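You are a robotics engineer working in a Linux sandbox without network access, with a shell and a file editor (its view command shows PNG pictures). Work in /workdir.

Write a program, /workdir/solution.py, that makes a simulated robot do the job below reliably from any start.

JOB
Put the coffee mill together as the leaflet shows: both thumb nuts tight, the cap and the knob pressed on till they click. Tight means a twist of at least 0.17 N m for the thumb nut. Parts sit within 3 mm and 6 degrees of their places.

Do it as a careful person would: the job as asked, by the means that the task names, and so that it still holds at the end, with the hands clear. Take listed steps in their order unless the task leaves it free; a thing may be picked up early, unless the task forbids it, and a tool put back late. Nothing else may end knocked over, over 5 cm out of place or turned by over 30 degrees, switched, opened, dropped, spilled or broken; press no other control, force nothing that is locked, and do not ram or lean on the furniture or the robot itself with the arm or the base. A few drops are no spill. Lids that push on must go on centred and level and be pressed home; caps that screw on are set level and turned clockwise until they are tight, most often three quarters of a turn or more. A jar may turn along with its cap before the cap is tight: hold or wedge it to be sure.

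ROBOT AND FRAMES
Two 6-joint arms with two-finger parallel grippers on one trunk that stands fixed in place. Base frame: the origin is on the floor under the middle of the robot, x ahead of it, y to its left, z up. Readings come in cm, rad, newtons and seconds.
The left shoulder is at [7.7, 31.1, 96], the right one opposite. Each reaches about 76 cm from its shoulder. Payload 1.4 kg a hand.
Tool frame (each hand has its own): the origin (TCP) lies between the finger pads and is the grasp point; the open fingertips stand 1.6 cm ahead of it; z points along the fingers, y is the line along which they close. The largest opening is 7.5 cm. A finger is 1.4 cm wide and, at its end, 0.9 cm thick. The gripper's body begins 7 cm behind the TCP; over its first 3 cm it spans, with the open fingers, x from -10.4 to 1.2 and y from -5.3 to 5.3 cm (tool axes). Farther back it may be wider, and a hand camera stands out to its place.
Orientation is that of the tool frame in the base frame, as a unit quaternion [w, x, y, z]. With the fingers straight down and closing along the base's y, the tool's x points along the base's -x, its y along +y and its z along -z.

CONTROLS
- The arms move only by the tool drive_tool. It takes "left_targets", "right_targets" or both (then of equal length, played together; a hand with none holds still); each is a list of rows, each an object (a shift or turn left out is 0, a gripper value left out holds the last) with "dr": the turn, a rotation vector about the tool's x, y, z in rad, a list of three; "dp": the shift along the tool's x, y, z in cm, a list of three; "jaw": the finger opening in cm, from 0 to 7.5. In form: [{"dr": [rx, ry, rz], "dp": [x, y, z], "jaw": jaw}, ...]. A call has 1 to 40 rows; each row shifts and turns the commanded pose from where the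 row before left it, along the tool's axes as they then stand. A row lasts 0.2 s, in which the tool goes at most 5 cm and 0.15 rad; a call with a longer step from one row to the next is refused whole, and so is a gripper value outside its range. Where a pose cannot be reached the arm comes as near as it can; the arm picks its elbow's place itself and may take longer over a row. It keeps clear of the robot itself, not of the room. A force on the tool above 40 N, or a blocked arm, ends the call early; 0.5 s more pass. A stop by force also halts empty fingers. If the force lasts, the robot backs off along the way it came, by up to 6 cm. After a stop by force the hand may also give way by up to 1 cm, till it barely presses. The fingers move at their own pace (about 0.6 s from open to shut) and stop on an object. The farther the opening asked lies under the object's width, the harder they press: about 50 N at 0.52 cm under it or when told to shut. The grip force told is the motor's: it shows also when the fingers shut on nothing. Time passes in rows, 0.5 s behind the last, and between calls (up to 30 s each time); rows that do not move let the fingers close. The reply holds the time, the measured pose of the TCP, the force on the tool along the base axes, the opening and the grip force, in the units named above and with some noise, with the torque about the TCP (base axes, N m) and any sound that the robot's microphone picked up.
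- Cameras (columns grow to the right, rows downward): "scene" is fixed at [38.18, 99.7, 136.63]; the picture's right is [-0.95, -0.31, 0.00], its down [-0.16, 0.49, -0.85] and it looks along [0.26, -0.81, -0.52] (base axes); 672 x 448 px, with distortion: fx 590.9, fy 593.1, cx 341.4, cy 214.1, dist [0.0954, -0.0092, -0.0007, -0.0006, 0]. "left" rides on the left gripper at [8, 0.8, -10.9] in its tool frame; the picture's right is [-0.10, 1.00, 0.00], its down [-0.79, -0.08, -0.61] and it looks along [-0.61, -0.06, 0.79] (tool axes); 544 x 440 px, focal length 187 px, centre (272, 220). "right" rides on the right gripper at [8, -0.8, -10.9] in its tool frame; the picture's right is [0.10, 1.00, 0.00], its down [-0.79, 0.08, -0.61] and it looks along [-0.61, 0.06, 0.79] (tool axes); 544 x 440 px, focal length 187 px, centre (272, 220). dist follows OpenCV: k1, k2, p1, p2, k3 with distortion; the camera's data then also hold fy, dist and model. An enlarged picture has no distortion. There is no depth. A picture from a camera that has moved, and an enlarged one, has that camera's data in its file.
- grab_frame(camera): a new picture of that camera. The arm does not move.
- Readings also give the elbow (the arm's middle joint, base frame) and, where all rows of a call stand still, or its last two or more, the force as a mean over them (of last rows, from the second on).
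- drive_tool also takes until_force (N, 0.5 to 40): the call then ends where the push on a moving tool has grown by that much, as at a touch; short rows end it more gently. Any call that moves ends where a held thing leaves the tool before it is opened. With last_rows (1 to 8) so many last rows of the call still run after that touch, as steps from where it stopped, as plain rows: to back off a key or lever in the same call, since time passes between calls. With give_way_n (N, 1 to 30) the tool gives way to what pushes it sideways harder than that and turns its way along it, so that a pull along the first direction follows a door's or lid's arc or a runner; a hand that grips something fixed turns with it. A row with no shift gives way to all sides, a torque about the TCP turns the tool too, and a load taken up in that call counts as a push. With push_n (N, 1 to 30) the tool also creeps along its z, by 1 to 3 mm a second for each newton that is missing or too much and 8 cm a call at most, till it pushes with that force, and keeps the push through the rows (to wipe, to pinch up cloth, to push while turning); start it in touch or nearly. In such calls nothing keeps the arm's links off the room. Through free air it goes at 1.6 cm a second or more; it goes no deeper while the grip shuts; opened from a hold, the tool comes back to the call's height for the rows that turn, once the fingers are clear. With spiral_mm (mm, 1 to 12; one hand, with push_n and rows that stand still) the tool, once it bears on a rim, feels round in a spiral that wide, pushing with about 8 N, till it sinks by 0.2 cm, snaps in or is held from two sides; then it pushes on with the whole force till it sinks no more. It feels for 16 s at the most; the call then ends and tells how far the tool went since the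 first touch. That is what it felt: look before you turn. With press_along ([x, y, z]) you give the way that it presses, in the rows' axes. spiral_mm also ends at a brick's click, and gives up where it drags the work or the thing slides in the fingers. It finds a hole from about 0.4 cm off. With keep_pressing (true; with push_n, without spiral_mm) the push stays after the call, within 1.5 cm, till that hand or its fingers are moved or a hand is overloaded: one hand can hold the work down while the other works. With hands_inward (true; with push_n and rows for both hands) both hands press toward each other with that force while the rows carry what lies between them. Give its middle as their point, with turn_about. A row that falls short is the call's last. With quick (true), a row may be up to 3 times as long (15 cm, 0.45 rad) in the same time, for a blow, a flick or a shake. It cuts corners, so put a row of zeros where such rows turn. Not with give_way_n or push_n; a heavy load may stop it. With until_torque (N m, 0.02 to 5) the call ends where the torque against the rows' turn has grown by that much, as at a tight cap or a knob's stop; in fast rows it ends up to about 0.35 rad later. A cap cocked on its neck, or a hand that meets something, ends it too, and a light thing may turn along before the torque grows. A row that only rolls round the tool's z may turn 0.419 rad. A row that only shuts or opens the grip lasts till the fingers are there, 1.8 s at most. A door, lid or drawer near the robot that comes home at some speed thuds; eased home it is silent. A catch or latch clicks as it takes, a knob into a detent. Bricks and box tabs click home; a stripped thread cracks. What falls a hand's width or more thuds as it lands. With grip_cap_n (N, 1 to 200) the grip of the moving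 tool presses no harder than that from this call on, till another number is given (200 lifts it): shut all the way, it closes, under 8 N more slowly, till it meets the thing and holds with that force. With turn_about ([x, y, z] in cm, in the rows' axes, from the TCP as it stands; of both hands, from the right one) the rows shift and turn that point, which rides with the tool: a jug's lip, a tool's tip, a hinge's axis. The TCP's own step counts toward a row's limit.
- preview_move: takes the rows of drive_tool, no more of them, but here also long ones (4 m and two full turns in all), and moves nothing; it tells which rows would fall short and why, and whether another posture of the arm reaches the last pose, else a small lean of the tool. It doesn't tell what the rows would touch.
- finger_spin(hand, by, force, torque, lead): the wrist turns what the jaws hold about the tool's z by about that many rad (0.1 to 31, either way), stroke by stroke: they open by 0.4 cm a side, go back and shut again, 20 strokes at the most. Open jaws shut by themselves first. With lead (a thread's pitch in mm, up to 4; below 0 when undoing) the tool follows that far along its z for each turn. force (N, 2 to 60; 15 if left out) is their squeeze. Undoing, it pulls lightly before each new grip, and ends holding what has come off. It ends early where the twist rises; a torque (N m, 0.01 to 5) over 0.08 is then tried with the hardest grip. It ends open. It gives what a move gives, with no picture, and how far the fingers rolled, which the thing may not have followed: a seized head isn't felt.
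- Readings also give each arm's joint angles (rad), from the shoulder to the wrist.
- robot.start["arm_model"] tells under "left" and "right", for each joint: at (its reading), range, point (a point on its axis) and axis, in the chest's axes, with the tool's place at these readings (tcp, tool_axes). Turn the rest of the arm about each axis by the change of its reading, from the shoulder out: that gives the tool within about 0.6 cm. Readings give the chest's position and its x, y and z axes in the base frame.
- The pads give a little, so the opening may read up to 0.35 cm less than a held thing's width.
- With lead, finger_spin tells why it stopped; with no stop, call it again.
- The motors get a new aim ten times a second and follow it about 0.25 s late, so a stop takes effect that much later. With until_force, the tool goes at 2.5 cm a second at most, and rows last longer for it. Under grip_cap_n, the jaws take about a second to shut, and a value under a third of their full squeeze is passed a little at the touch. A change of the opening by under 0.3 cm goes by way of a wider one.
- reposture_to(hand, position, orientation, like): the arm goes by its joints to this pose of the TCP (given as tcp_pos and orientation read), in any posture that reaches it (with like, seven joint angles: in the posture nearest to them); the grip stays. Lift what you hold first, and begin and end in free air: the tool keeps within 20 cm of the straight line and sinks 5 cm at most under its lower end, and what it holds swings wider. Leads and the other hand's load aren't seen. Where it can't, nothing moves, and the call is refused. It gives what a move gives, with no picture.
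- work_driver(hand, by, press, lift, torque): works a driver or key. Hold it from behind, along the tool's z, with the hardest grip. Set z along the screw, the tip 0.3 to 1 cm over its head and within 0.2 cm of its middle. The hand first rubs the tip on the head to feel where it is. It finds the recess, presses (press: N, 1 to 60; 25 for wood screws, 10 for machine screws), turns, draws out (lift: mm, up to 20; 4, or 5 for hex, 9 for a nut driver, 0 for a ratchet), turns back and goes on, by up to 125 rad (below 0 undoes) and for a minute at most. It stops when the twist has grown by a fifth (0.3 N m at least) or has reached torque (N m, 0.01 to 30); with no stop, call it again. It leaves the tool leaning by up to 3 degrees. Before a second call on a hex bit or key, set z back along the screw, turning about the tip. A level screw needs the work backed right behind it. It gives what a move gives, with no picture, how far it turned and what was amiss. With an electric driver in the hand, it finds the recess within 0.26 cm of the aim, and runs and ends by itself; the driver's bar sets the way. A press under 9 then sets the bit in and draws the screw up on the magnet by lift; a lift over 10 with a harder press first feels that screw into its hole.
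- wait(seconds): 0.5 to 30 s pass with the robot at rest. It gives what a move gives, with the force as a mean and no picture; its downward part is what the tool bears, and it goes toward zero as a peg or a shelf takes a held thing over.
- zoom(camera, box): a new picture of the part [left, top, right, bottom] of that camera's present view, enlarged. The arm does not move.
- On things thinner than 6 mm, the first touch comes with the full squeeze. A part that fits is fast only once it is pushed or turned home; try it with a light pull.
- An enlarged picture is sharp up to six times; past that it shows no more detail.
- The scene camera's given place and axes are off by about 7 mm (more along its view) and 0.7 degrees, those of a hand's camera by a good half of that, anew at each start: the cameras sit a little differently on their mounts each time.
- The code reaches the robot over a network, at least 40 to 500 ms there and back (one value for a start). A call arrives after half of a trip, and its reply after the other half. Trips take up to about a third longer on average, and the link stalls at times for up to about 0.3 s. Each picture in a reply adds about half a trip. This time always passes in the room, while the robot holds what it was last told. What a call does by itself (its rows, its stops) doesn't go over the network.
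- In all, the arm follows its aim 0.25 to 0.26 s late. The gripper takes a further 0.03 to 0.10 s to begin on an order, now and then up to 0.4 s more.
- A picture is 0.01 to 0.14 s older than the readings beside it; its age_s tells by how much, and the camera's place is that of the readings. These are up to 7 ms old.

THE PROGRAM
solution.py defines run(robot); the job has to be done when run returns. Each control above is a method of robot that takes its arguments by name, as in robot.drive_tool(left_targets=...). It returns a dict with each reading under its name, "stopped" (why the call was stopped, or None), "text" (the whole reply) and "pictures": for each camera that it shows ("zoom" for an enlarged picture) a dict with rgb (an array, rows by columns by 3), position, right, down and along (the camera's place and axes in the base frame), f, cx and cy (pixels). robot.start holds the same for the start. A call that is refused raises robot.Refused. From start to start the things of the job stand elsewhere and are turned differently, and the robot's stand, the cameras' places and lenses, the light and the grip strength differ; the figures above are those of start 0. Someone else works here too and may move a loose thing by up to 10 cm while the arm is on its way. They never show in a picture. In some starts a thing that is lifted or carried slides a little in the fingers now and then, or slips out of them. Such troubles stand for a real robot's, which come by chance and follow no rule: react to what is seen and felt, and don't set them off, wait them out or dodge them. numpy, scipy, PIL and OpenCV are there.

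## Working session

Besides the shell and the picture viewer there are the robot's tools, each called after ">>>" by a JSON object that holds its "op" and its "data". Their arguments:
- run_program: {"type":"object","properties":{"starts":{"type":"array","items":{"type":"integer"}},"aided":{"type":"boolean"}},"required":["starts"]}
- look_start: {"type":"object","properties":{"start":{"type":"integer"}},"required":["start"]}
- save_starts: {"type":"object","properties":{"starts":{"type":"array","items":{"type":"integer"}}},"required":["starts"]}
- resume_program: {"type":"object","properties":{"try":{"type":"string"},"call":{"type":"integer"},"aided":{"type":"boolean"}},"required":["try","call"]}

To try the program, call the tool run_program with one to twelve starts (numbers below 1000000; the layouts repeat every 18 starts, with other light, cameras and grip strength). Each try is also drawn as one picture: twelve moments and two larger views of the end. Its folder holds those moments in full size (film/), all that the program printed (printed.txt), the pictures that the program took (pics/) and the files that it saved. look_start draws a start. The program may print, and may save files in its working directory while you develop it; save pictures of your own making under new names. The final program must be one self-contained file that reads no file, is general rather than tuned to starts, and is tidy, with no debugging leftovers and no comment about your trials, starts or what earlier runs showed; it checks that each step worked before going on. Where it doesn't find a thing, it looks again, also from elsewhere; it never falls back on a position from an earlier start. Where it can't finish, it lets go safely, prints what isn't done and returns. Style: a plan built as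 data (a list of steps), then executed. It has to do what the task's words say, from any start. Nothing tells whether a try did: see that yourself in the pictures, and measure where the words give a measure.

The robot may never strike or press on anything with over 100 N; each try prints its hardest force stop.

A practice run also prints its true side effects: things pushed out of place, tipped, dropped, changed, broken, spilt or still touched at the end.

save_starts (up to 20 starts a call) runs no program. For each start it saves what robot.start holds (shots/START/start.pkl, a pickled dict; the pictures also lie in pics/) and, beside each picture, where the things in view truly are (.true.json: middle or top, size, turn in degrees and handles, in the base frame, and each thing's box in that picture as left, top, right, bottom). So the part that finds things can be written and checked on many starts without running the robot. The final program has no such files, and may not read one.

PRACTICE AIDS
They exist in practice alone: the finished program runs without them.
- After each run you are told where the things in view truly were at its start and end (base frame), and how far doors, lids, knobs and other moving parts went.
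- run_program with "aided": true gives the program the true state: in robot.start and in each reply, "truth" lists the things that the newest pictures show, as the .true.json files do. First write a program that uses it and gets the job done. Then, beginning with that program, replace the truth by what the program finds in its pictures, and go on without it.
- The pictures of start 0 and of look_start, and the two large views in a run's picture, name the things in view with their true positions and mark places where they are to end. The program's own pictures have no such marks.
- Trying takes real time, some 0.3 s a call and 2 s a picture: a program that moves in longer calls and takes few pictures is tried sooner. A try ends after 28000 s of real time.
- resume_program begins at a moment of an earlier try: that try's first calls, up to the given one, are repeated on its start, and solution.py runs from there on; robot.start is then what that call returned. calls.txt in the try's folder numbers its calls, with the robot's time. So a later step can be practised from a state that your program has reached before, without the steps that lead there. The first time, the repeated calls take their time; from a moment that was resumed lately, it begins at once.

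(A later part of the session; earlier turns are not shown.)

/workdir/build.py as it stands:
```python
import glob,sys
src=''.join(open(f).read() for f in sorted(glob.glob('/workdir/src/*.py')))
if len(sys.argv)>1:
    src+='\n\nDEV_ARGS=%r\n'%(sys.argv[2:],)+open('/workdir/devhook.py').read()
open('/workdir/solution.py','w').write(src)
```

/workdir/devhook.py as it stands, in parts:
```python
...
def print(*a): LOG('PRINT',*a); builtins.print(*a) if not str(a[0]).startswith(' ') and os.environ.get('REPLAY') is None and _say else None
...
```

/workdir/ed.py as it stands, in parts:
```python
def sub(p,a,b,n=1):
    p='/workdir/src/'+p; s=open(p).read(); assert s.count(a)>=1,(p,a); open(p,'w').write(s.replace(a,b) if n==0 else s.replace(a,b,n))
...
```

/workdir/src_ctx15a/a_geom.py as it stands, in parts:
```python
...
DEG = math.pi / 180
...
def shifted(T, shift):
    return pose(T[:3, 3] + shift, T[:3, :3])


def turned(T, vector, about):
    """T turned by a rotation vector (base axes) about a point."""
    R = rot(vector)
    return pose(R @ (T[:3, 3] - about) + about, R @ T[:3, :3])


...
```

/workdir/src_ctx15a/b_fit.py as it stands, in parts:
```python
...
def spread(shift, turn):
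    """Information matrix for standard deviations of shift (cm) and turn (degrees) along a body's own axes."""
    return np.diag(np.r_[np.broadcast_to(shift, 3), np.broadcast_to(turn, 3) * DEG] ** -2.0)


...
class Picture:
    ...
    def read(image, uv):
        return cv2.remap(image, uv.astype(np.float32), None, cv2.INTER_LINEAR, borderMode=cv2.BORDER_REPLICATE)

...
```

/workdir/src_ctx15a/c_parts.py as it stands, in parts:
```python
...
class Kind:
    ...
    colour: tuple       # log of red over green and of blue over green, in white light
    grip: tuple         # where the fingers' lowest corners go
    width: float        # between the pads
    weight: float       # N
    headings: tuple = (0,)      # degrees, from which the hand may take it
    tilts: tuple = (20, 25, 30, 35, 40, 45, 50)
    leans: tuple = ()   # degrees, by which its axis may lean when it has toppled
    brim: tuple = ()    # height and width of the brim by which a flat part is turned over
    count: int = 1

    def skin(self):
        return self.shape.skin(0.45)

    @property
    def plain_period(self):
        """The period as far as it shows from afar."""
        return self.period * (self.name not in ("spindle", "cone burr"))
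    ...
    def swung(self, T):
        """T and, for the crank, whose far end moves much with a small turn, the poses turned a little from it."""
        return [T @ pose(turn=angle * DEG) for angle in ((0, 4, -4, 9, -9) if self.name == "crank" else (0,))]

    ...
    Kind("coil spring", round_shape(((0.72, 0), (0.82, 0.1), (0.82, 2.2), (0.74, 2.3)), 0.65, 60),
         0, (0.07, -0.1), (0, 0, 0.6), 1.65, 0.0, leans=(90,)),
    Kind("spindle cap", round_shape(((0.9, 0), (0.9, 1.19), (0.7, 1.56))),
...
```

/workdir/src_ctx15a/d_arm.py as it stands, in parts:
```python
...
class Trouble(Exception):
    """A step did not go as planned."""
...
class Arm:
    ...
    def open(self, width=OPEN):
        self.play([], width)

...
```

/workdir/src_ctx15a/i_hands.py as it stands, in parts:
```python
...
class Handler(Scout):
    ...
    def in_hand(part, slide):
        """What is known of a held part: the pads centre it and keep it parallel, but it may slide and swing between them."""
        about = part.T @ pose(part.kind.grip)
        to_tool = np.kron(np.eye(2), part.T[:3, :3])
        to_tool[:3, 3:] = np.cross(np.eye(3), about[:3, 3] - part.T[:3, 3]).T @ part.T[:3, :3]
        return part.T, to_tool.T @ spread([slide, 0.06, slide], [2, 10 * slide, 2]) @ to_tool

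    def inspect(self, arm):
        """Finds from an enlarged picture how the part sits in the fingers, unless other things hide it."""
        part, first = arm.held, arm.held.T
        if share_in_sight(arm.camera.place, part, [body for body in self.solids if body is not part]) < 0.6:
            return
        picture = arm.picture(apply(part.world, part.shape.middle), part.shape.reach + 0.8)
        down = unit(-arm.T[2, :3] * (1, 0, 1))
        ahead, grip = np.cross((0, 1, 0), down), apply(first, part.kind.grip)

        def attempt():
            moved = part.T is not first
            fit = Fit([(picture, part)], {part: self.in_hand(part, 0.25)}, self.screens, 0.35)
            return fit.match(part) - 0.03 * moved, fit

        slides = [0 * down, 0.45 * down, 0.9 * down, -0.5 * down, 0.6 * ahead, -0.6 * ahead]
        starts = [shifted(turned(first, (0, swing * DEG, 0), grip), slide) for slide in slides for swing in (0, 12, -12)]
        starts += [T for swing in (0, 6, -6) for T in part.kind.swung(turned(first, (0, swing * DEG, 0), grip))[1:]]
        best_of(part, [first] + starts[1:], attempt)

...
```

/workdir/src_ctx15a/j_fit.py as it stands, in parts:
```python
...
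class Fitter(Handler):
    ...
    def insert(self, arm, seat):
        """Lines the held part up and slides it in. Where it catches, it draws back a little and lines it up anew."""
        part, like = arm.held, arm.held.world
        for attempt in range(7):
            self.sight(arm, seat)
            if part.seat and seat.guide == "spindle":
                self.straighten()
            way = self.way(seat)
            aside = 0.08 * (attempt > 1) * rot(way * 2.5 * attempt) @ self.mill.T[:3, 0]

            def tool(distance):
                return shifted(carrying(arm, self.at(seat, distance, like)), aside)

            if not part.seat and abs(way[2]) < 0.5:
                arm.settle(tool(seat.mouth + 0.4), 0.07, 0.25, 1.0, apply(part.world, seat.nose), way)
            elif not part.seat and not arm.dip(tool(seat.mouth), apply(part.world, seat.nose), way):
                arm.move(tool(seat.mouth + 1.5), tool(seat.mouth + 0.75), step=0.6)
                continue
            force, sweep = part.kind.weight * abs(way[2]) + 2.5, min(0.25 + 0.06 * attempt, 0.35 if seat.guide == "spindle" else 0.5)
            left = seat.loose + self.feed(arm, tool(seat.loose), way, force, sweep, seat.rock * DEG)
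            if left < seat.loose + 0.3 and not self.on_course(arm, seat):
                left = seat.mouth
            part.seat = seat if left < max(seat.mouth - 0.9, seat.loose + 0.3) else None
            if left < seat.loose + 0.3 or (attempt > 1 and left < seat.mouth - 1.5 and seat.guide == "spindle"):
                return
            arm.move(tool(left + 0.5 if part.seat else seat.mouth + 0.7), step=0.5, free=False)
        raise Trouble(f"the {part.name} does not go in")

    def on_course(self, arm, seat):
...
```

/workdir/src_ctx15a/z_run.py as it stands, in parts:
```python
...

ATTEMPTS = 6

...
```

View /tmp/a.png

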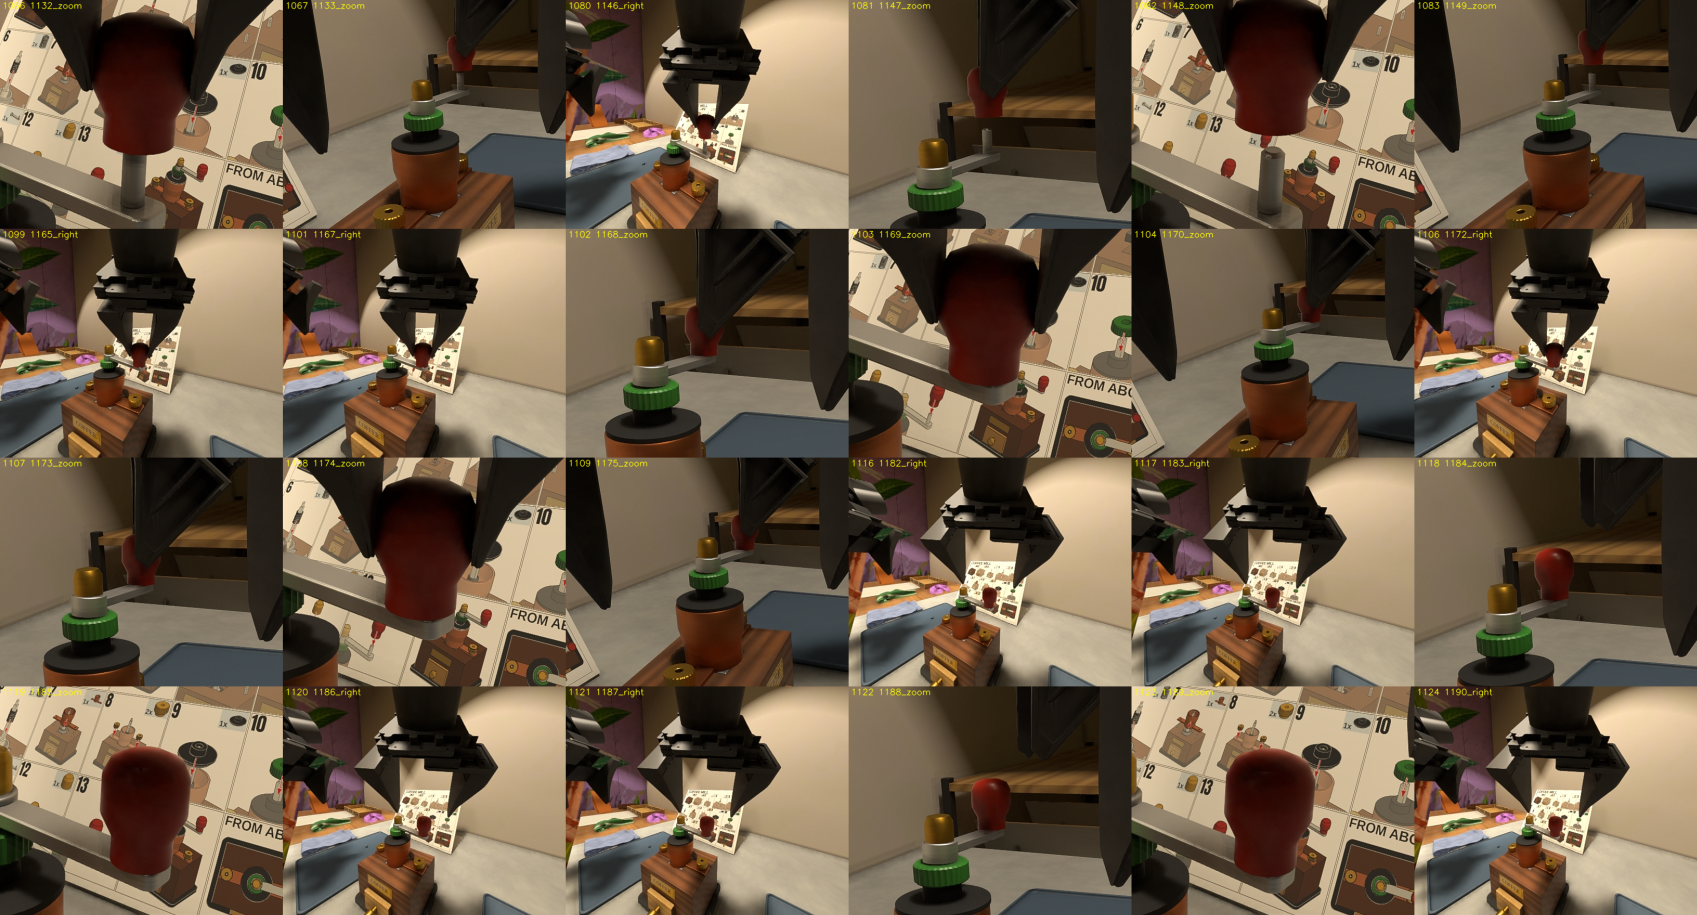

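```bash
cd /workdir; export OMP_NUM_THREADS=1; python - <<'E'
exec(open('/workdir/ed.py').read())
sub('c_parts.py','''    count: int = 1
''','''    swings: bool = True     # whether it is heavy enough to swing between the pads
    count: int = 1
''')
sub('c_parts.py','''0, (0.07, -0.1), (0, 0, 0.6), 1.65, 0.0, leans=(90,)),''','''0, (0.07, -0.1), (0, 0, 0.6), 1.65, 0.0, leans=(90,), swings=False),''')
sub('i_hands.py','''        return part.T, to_tool.T @ spread([slide, 0.06, slide], [2, 10 * slide, 2]) @ to_tool
''','''        turns = [2, 10 * slide, 2] if part.kind.swings else [0.6, 0.2, 0.6]
        return part.T, to_tool.T @ spread([slide, 0.06, slide], turns) @ to_tool
''')
sub('i_hands.py','''        starts = [shifted(turned(first, (0, swing * DEG, 0), grip), slide) for slide in slides for swing in (0, 12, -12)]
        starts += [T for swing in (0, 6, -6) for T in part.kind.swung(turned(first, (0, swing * DEG, 0), grip))[1:]]
''','''        swings = (0, 12 * DEG, -12 * DEG) if part.kind.swings else (0,)
        starts = [shifted(turned(first, (0, swing, 0), grip), slide) for slide in slides for swing in swings]
        starts += [T for swing in swings for T in part.kind.swung(turned(first, (0, swing / 2, 0), grip))[1:]]
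''')
sub('j_fit.py','''        raise Trouble(f"the {part.name} does not go in")
''','''        part.seat = None
        raise Trouble(f"the {part.name} does not go in")
''')
sub('z_run.py','ATTEMPTS = 6','ATTEMPTS = 8')
E
diff -r src src_ctx15a | head -120; ls runs/039_start133/st | tr '\n' ' '; grep -n "def load_state" -A25 devmore.py | cut -c1-200
```

```text
diff -r src/c_parts.py src_ctx15a/c_parts.py
114d113
<     swings: bool = True     # whether it is heavy enough to swing between the pads
172c171
<          0, (0.07, -0.1), (0, 0, 0.6), 1.65, 0.0, leans=(90,), swings=False),
---
>          0, (0.07, -0.1), (0, 0, 0.6), 1.65, 0.0, leans=(90,)),
diff -r src/g_room.py src_ctx15a/g_room.py
159,162c159
<         """Waypoints that take the hand and its load to the goal, with more room the farther they are from both ends.
< 
<         If it can, a load stays low, and over the table: no nearer to the robot than the trays, or than it starts or ends.
<         """
---
>         """Waypoints that take the hand and its load to the goal, with more room the farther they are from both ends."""
164,167d160
<         stops = [shifted(T, rise * UP + pull * unit((arm.base - T[:3, 3]) * [1, 1, 0]))
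<                  for T in (arm.T, goal) for rise in (0, 4, 9, 15, 22) for pull in (0, 7, 15) if rise or pull]
<         stops += [backed(T, back) for T in (arm.T, goal) for back in (5, 10)]
<         load, demands = np.zeros(3), [(0.3,), (0.1,), (0.0,)]
170,175d162
<             load = apply(arm.held.T, arm.held.shape.middle)
<             xs, _, zs = np.transpose([apply(T, load) for T in (arm.T, goal)])
<             front = min(np.mean([tray.place[0] for tray in self.trays]) - TRAY.high[0], *xs) - 1
<             demands = [(0.3, front, max(zs) + 8), (0.15, front, max(zs) + 8), (0.2, front)] + demands[1:]
<             stops += [shifted(T, (front + 0.5 - apply(T, load)[0], 0, rise))
<                       for T in [blend(arm.T, goal, share) for share in np.linspace(0, 1, 5)] for rise in (0, 3, 6)]
180,182c167
<         def passable(poses, growth, nearest=-math.inf, highest=math.inf):
<             if any(x < nearest or z > highest for x, _, z in (apply(T, load) for T in poses)):
<                 return False
---
>         def passable(poses, growth):
190,192c175,180
<         for demand in demands:
<             nodes = [arm.T, goal] + [T for T in stops if passable([T], *demand)]
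<             path = shortest_path(nodes, lambda a, b: passable(between(a, b, 1.5), *demand))
---
>         stops = [shifted(T, rise * UP + pull * unit((arm.base - T[:3, 3]) * [1, 1, 0]))
>                  for T in (arm.T, goal) for rise in (0, 4, 9, 15, 22) for pull in (0, 7, 15) if rise or pull]
>         stops += [backed(T, back) for T in (arm.T, goal) for back in (5, 10)]
>         for growth in (0.3, 0.1, 0.0):
>             nodes = [arm.T, goal] + [T for T in stops if passable([T], growth)]
>             path = shortest_path(nodes, lambda a, b: passable(between(a, b, 1.5), growth))
diff -r src/i_hands.py src_ctx15a/i_hands.py
57,58c57
<         turns = [2, 10 * slide, 2] if part.kind.swings else [0.6, 0.2, 0.6]
<         return part.T, to_tool.T @ spread([slide, 0.06, slide], turns) @ to_tool
---
>         return part.T, to_tool.T @ spread([slide, 0.06, slide], [2, 10 * slide, 2]) @ to_tool
75,77c74,75
<         swings = (0, 12 * DEG, -12 * DEG) if part.kind.swings else (0,)
<         starts = [shifted(turned(first, (0, swing, 0), grip), slide) for slide in slides for swing in swings]
<         starts += [T for swing in swings for T in part.kind.swung(turned(first, (0, swing / 2, 0), grip))[1:]]
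---
>         starts = [shifted(turned(first, (0, swing * DEG, 0), grip), slide) for slide in slides for swing in (0, 12, -12)]
>         starts += [T for swing in (0, 6, -6) for T in part.kind.swung(turned(first, (0, swing * DEG, 0), grip))[1:]]
diff -r src/j_fit.py src_ctx15a/j_fit.py
158d157
<         part.seat = None
diff -r src/z_run.py src_ctx15a/z_run.py
5c5
< ATTEMPTS = 8
---
> ATTEMPTS = 6
1014.pkl 1062.pkl 108.pkl 1115.pkl 1167.pkl 1223.pkl 149.pkl 199.pkl 236.pkl 320.pkl 369.pkl 420.pkl 45.pkl 683.pkl 751.pkl 89.pkl 920.pkl 967.pkl 17:def load_state(path,robot=None):
18-    class U(pickle.Unpickler):
19-        def persistent_load(s,k): return robot if k=='robot' else _named[k]
20-        def find_class(s,m,n): return globals()[n] if n in globals() and m in('<run_path>','__main__','solution') else super().find_class(m,n)
21-    b=U(open(path,'rb')).load()
22-    return b
23-def before(cls,name,f0):
24-    if not hasattr(cls,name): return
25-    f=getattr(cls,name)
26-    def g(s,*a,**k): f0(s,*a,**k); return f(s,*a,**k)
27-    setattr(cls,name,g)
28-_best=best_of
29-def best_of(*a,**k):
30-    r=_best(*a,**k); _last['fit']=r[1] or _last.get('fit'); return r
31-Part.width=property(lambda s:s.__dict__.get("width",s.kind.width),lambda s,v:s.__dict__.__setitem__("width",v)); Part.toppled=False; Part.clicked=False; Part.seen_from=np.array([20,0,100.]); Arm.ru
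32-_tw=[]
33-def _sw(s,r,end,*a,**k): _tw.append(s.arm.twist(s.nut.place)-.07); LOG('  swing %.0f'%(end/DEG),'twist %.2f'%s.arm.twist(s.nut.place),'jaw',s.arm.jaw,'off',rot(-UP*end)@gap_between(s.tool(end),s.ar
34-hook(NutTurner,'swing',_sw)
35-hook(NutTurner,'__init__',lambda s,r,*a:LOG('stroke',s.arm.side,s.high/DEG,s.low/DEG))
36-hook(NutTurner,'gauge',lambda s,r:LOG('gauge',round(s.left,3),round(_last['fit'].match(s.nut),2)))
37-before(NutTurner,'pull_tight',lambda s:_tw.clear())
38-hook(NutTurner,'pull_tight',lambda s,r:LOG('  firm',r,np.array(_tw[1:])))
39-hook(Fitter,'on_course',lambda s,r,arm,seat:LOG('  course',r,G(gap_between(s.at(seat,seat.loose,arm.held.world),arm.held.world))))
40-hook(Fitter,'find_crank',lambda s,r,*a:LOG('  crank',round(_last['fit'].match(s.mounted('crank')),2),round(wrap(yaw_of(s.mounted('crank').world)-yaw_of(s.mill.T))/DEG,1),'cpu %.1f'%_last['cpu']))
41-_rs=Arm.resync
42-def _r(s):
```

```bash
cd /workdir; cp solution.py solution_040.py; python build.py; python -c "import ast,sys;ast.parse(open('solution.py').read());print('ok')"; wc solution.py; diff solution_040.py solution.py; cp -r src src_ctx15b
```

```text
ok
  2379  14296 117683 solution.py
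588a589
>     swings: bool = True     # whether it is heavy enough to swing between the pads
646c647
<          0, (0.07, -0.1), (0, 0, 0.6), 1.65, 0.0, leans=(90,)),
---
>          0, (0.07, -0.1), (0, 0, 0.6), 1.65, 0.0, leans=(90,), swings=False),
1517c1518,1521
<         """Waypoints that take the hand and its load to the goal, with more room the farther they are from both ends."""
---
>         """Waypoints that take the hand and its load to the goal, with more room the farther they are from both ends.
> 
>         If it can, a load stays low, and over the table: no nearer to the robot than the trays, or than it starts or ends.
>         """
1518a1523,1526
>         stops = [shifted(T, rise * UP + pull * unit((arm.base - T[:3, 3]) * [1, 1, 0]))
>                  for T in (arm.T, goal) for rise in (0, 4, 9, 15, 22) for pull in (0, 7, 15) if rise or pull]
>         stops += [backed(T, back) for T in (arm.T, goal) for back in (5, 10)]
>         load, demands = np.zeros(3), [(0.3,), (0.1,), (0.0,)]
1520a1529,1534
>             load = apply(arm.held.T, arm.held.shape.middle)
>             xs, _, zs = np.transpose([apply(T, load) for T in (arm.T, goal)])
>             front = min(np.mean([tray.place[0] for tray in self.trays]) - TRAY.high[0], *xs) - 1
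>             demands = [(0.3, front, max(zs) + 8), (0.15, front, max(zs) + 8), (0.2, front)] + demands[1:]
>             stops += [shifted(T, (front + 0.5 - apply(T, load)[0], 0, rise))
>                       for T in [blend(arm.T, goal, share) for share in np.linspace(0, 1, 5)] for rise in (0, 3, 6)]
1525c1539,1541
<         def passable(poses, growth):
---
>         def passable(poses, growth, nearest=-math.inf, highest=math.inf):
>             if any(x < nearest or z > highest for x, _, z in (apply(T, load) for T in poses)):
>                 return False
1533,1538c1549,1551
<         stops = [shifted(T, rise * UP + pull * unit((arm.base - T[:3, 3]) * [1, 1, 0]))
<                  for T in (arm.T, goal) for rise in (0, 4, 9, 15, 22) for pull in (0, 7, 15) if rise or pull]
<         stops += [backed(T, back) for T in (arm.T, goal) for back in (5, 10)]
<         for growth in (0.3, 0.1, 0.0):
<             nodes = [arm.T, goal] + [T for T in stops if passable([T], growth)]
<             path = shortest_path(nodes, lambda a, b: passable(between(a, b, 1.5), growth))
---
>         for demand in demands:
>             nodes = [arm.T, goal] + [T for T in stops if passable([T], *demand)]
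>             path = shortest_path(nodes, lambda a, b: passable(between(a, b, 1.5), *demand))
1712c1725,1726
<         return part.T, to_tool.T @ spread([slide, 0.06, slide], [2, 10 * slide, 2]) @ to_tool
---
>         turns = [2, 10 * slide, 2] if part.kind.swings else [0.6, 0.2, 0.6]
>         return part.T, to_tool.T @ spread([slide, 0.06, slide], turns) @ to_tool
1729,1730c1743,1745
<         starts = [shifted(turned(first, (0, swing * DEG, 0), grip), slide) for slide in slides for swing in (0, 12, -12)]
<         starts += [T for swing in (0, 6, -6) for T in part.kind.swung(turned(first, (0, swing * DEG, 0), grip))[1:]]
---
>         swings = (0, 12 * DEG, -12 * DEG) if part.kind.swings else (0,)
>         starts = [shifted(turned(first, (0, swing, 0), grip), slide) for slide in slides for swing in swings]
>         starts += [T for swing in swings for T in part.kind.swung(turned(first, (0, swing / 2, 0), grip))[1:]]
2000a2016
>         part.seat = None
2315c2331
< ATTEMPTS = 6
---
> ATTEMPTS = 8
```

```bash
cd /workdir; export OMP_NUM_THREADS=1; timeout 400 python dry.py 3 2>&1 | tail -25
```

```text
3 ok rows 1274 gap 9.4 cpu 62 ds cup:l45(2.1) pindle:l35(2.6) e burr:l40(2.6) g burr:l40(1.5) spring:l30(2.0) hopper:r55(2.2) mb nut:l45(2.2) [l76] mb nut:l30(1.4) mb nut:r40(1.7) [r76]  cover:l40(2.2) g ring:r45(-1.2) crank:l35(1.1) le cap:r45(-0.1) k knob:r40(2.7)
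```

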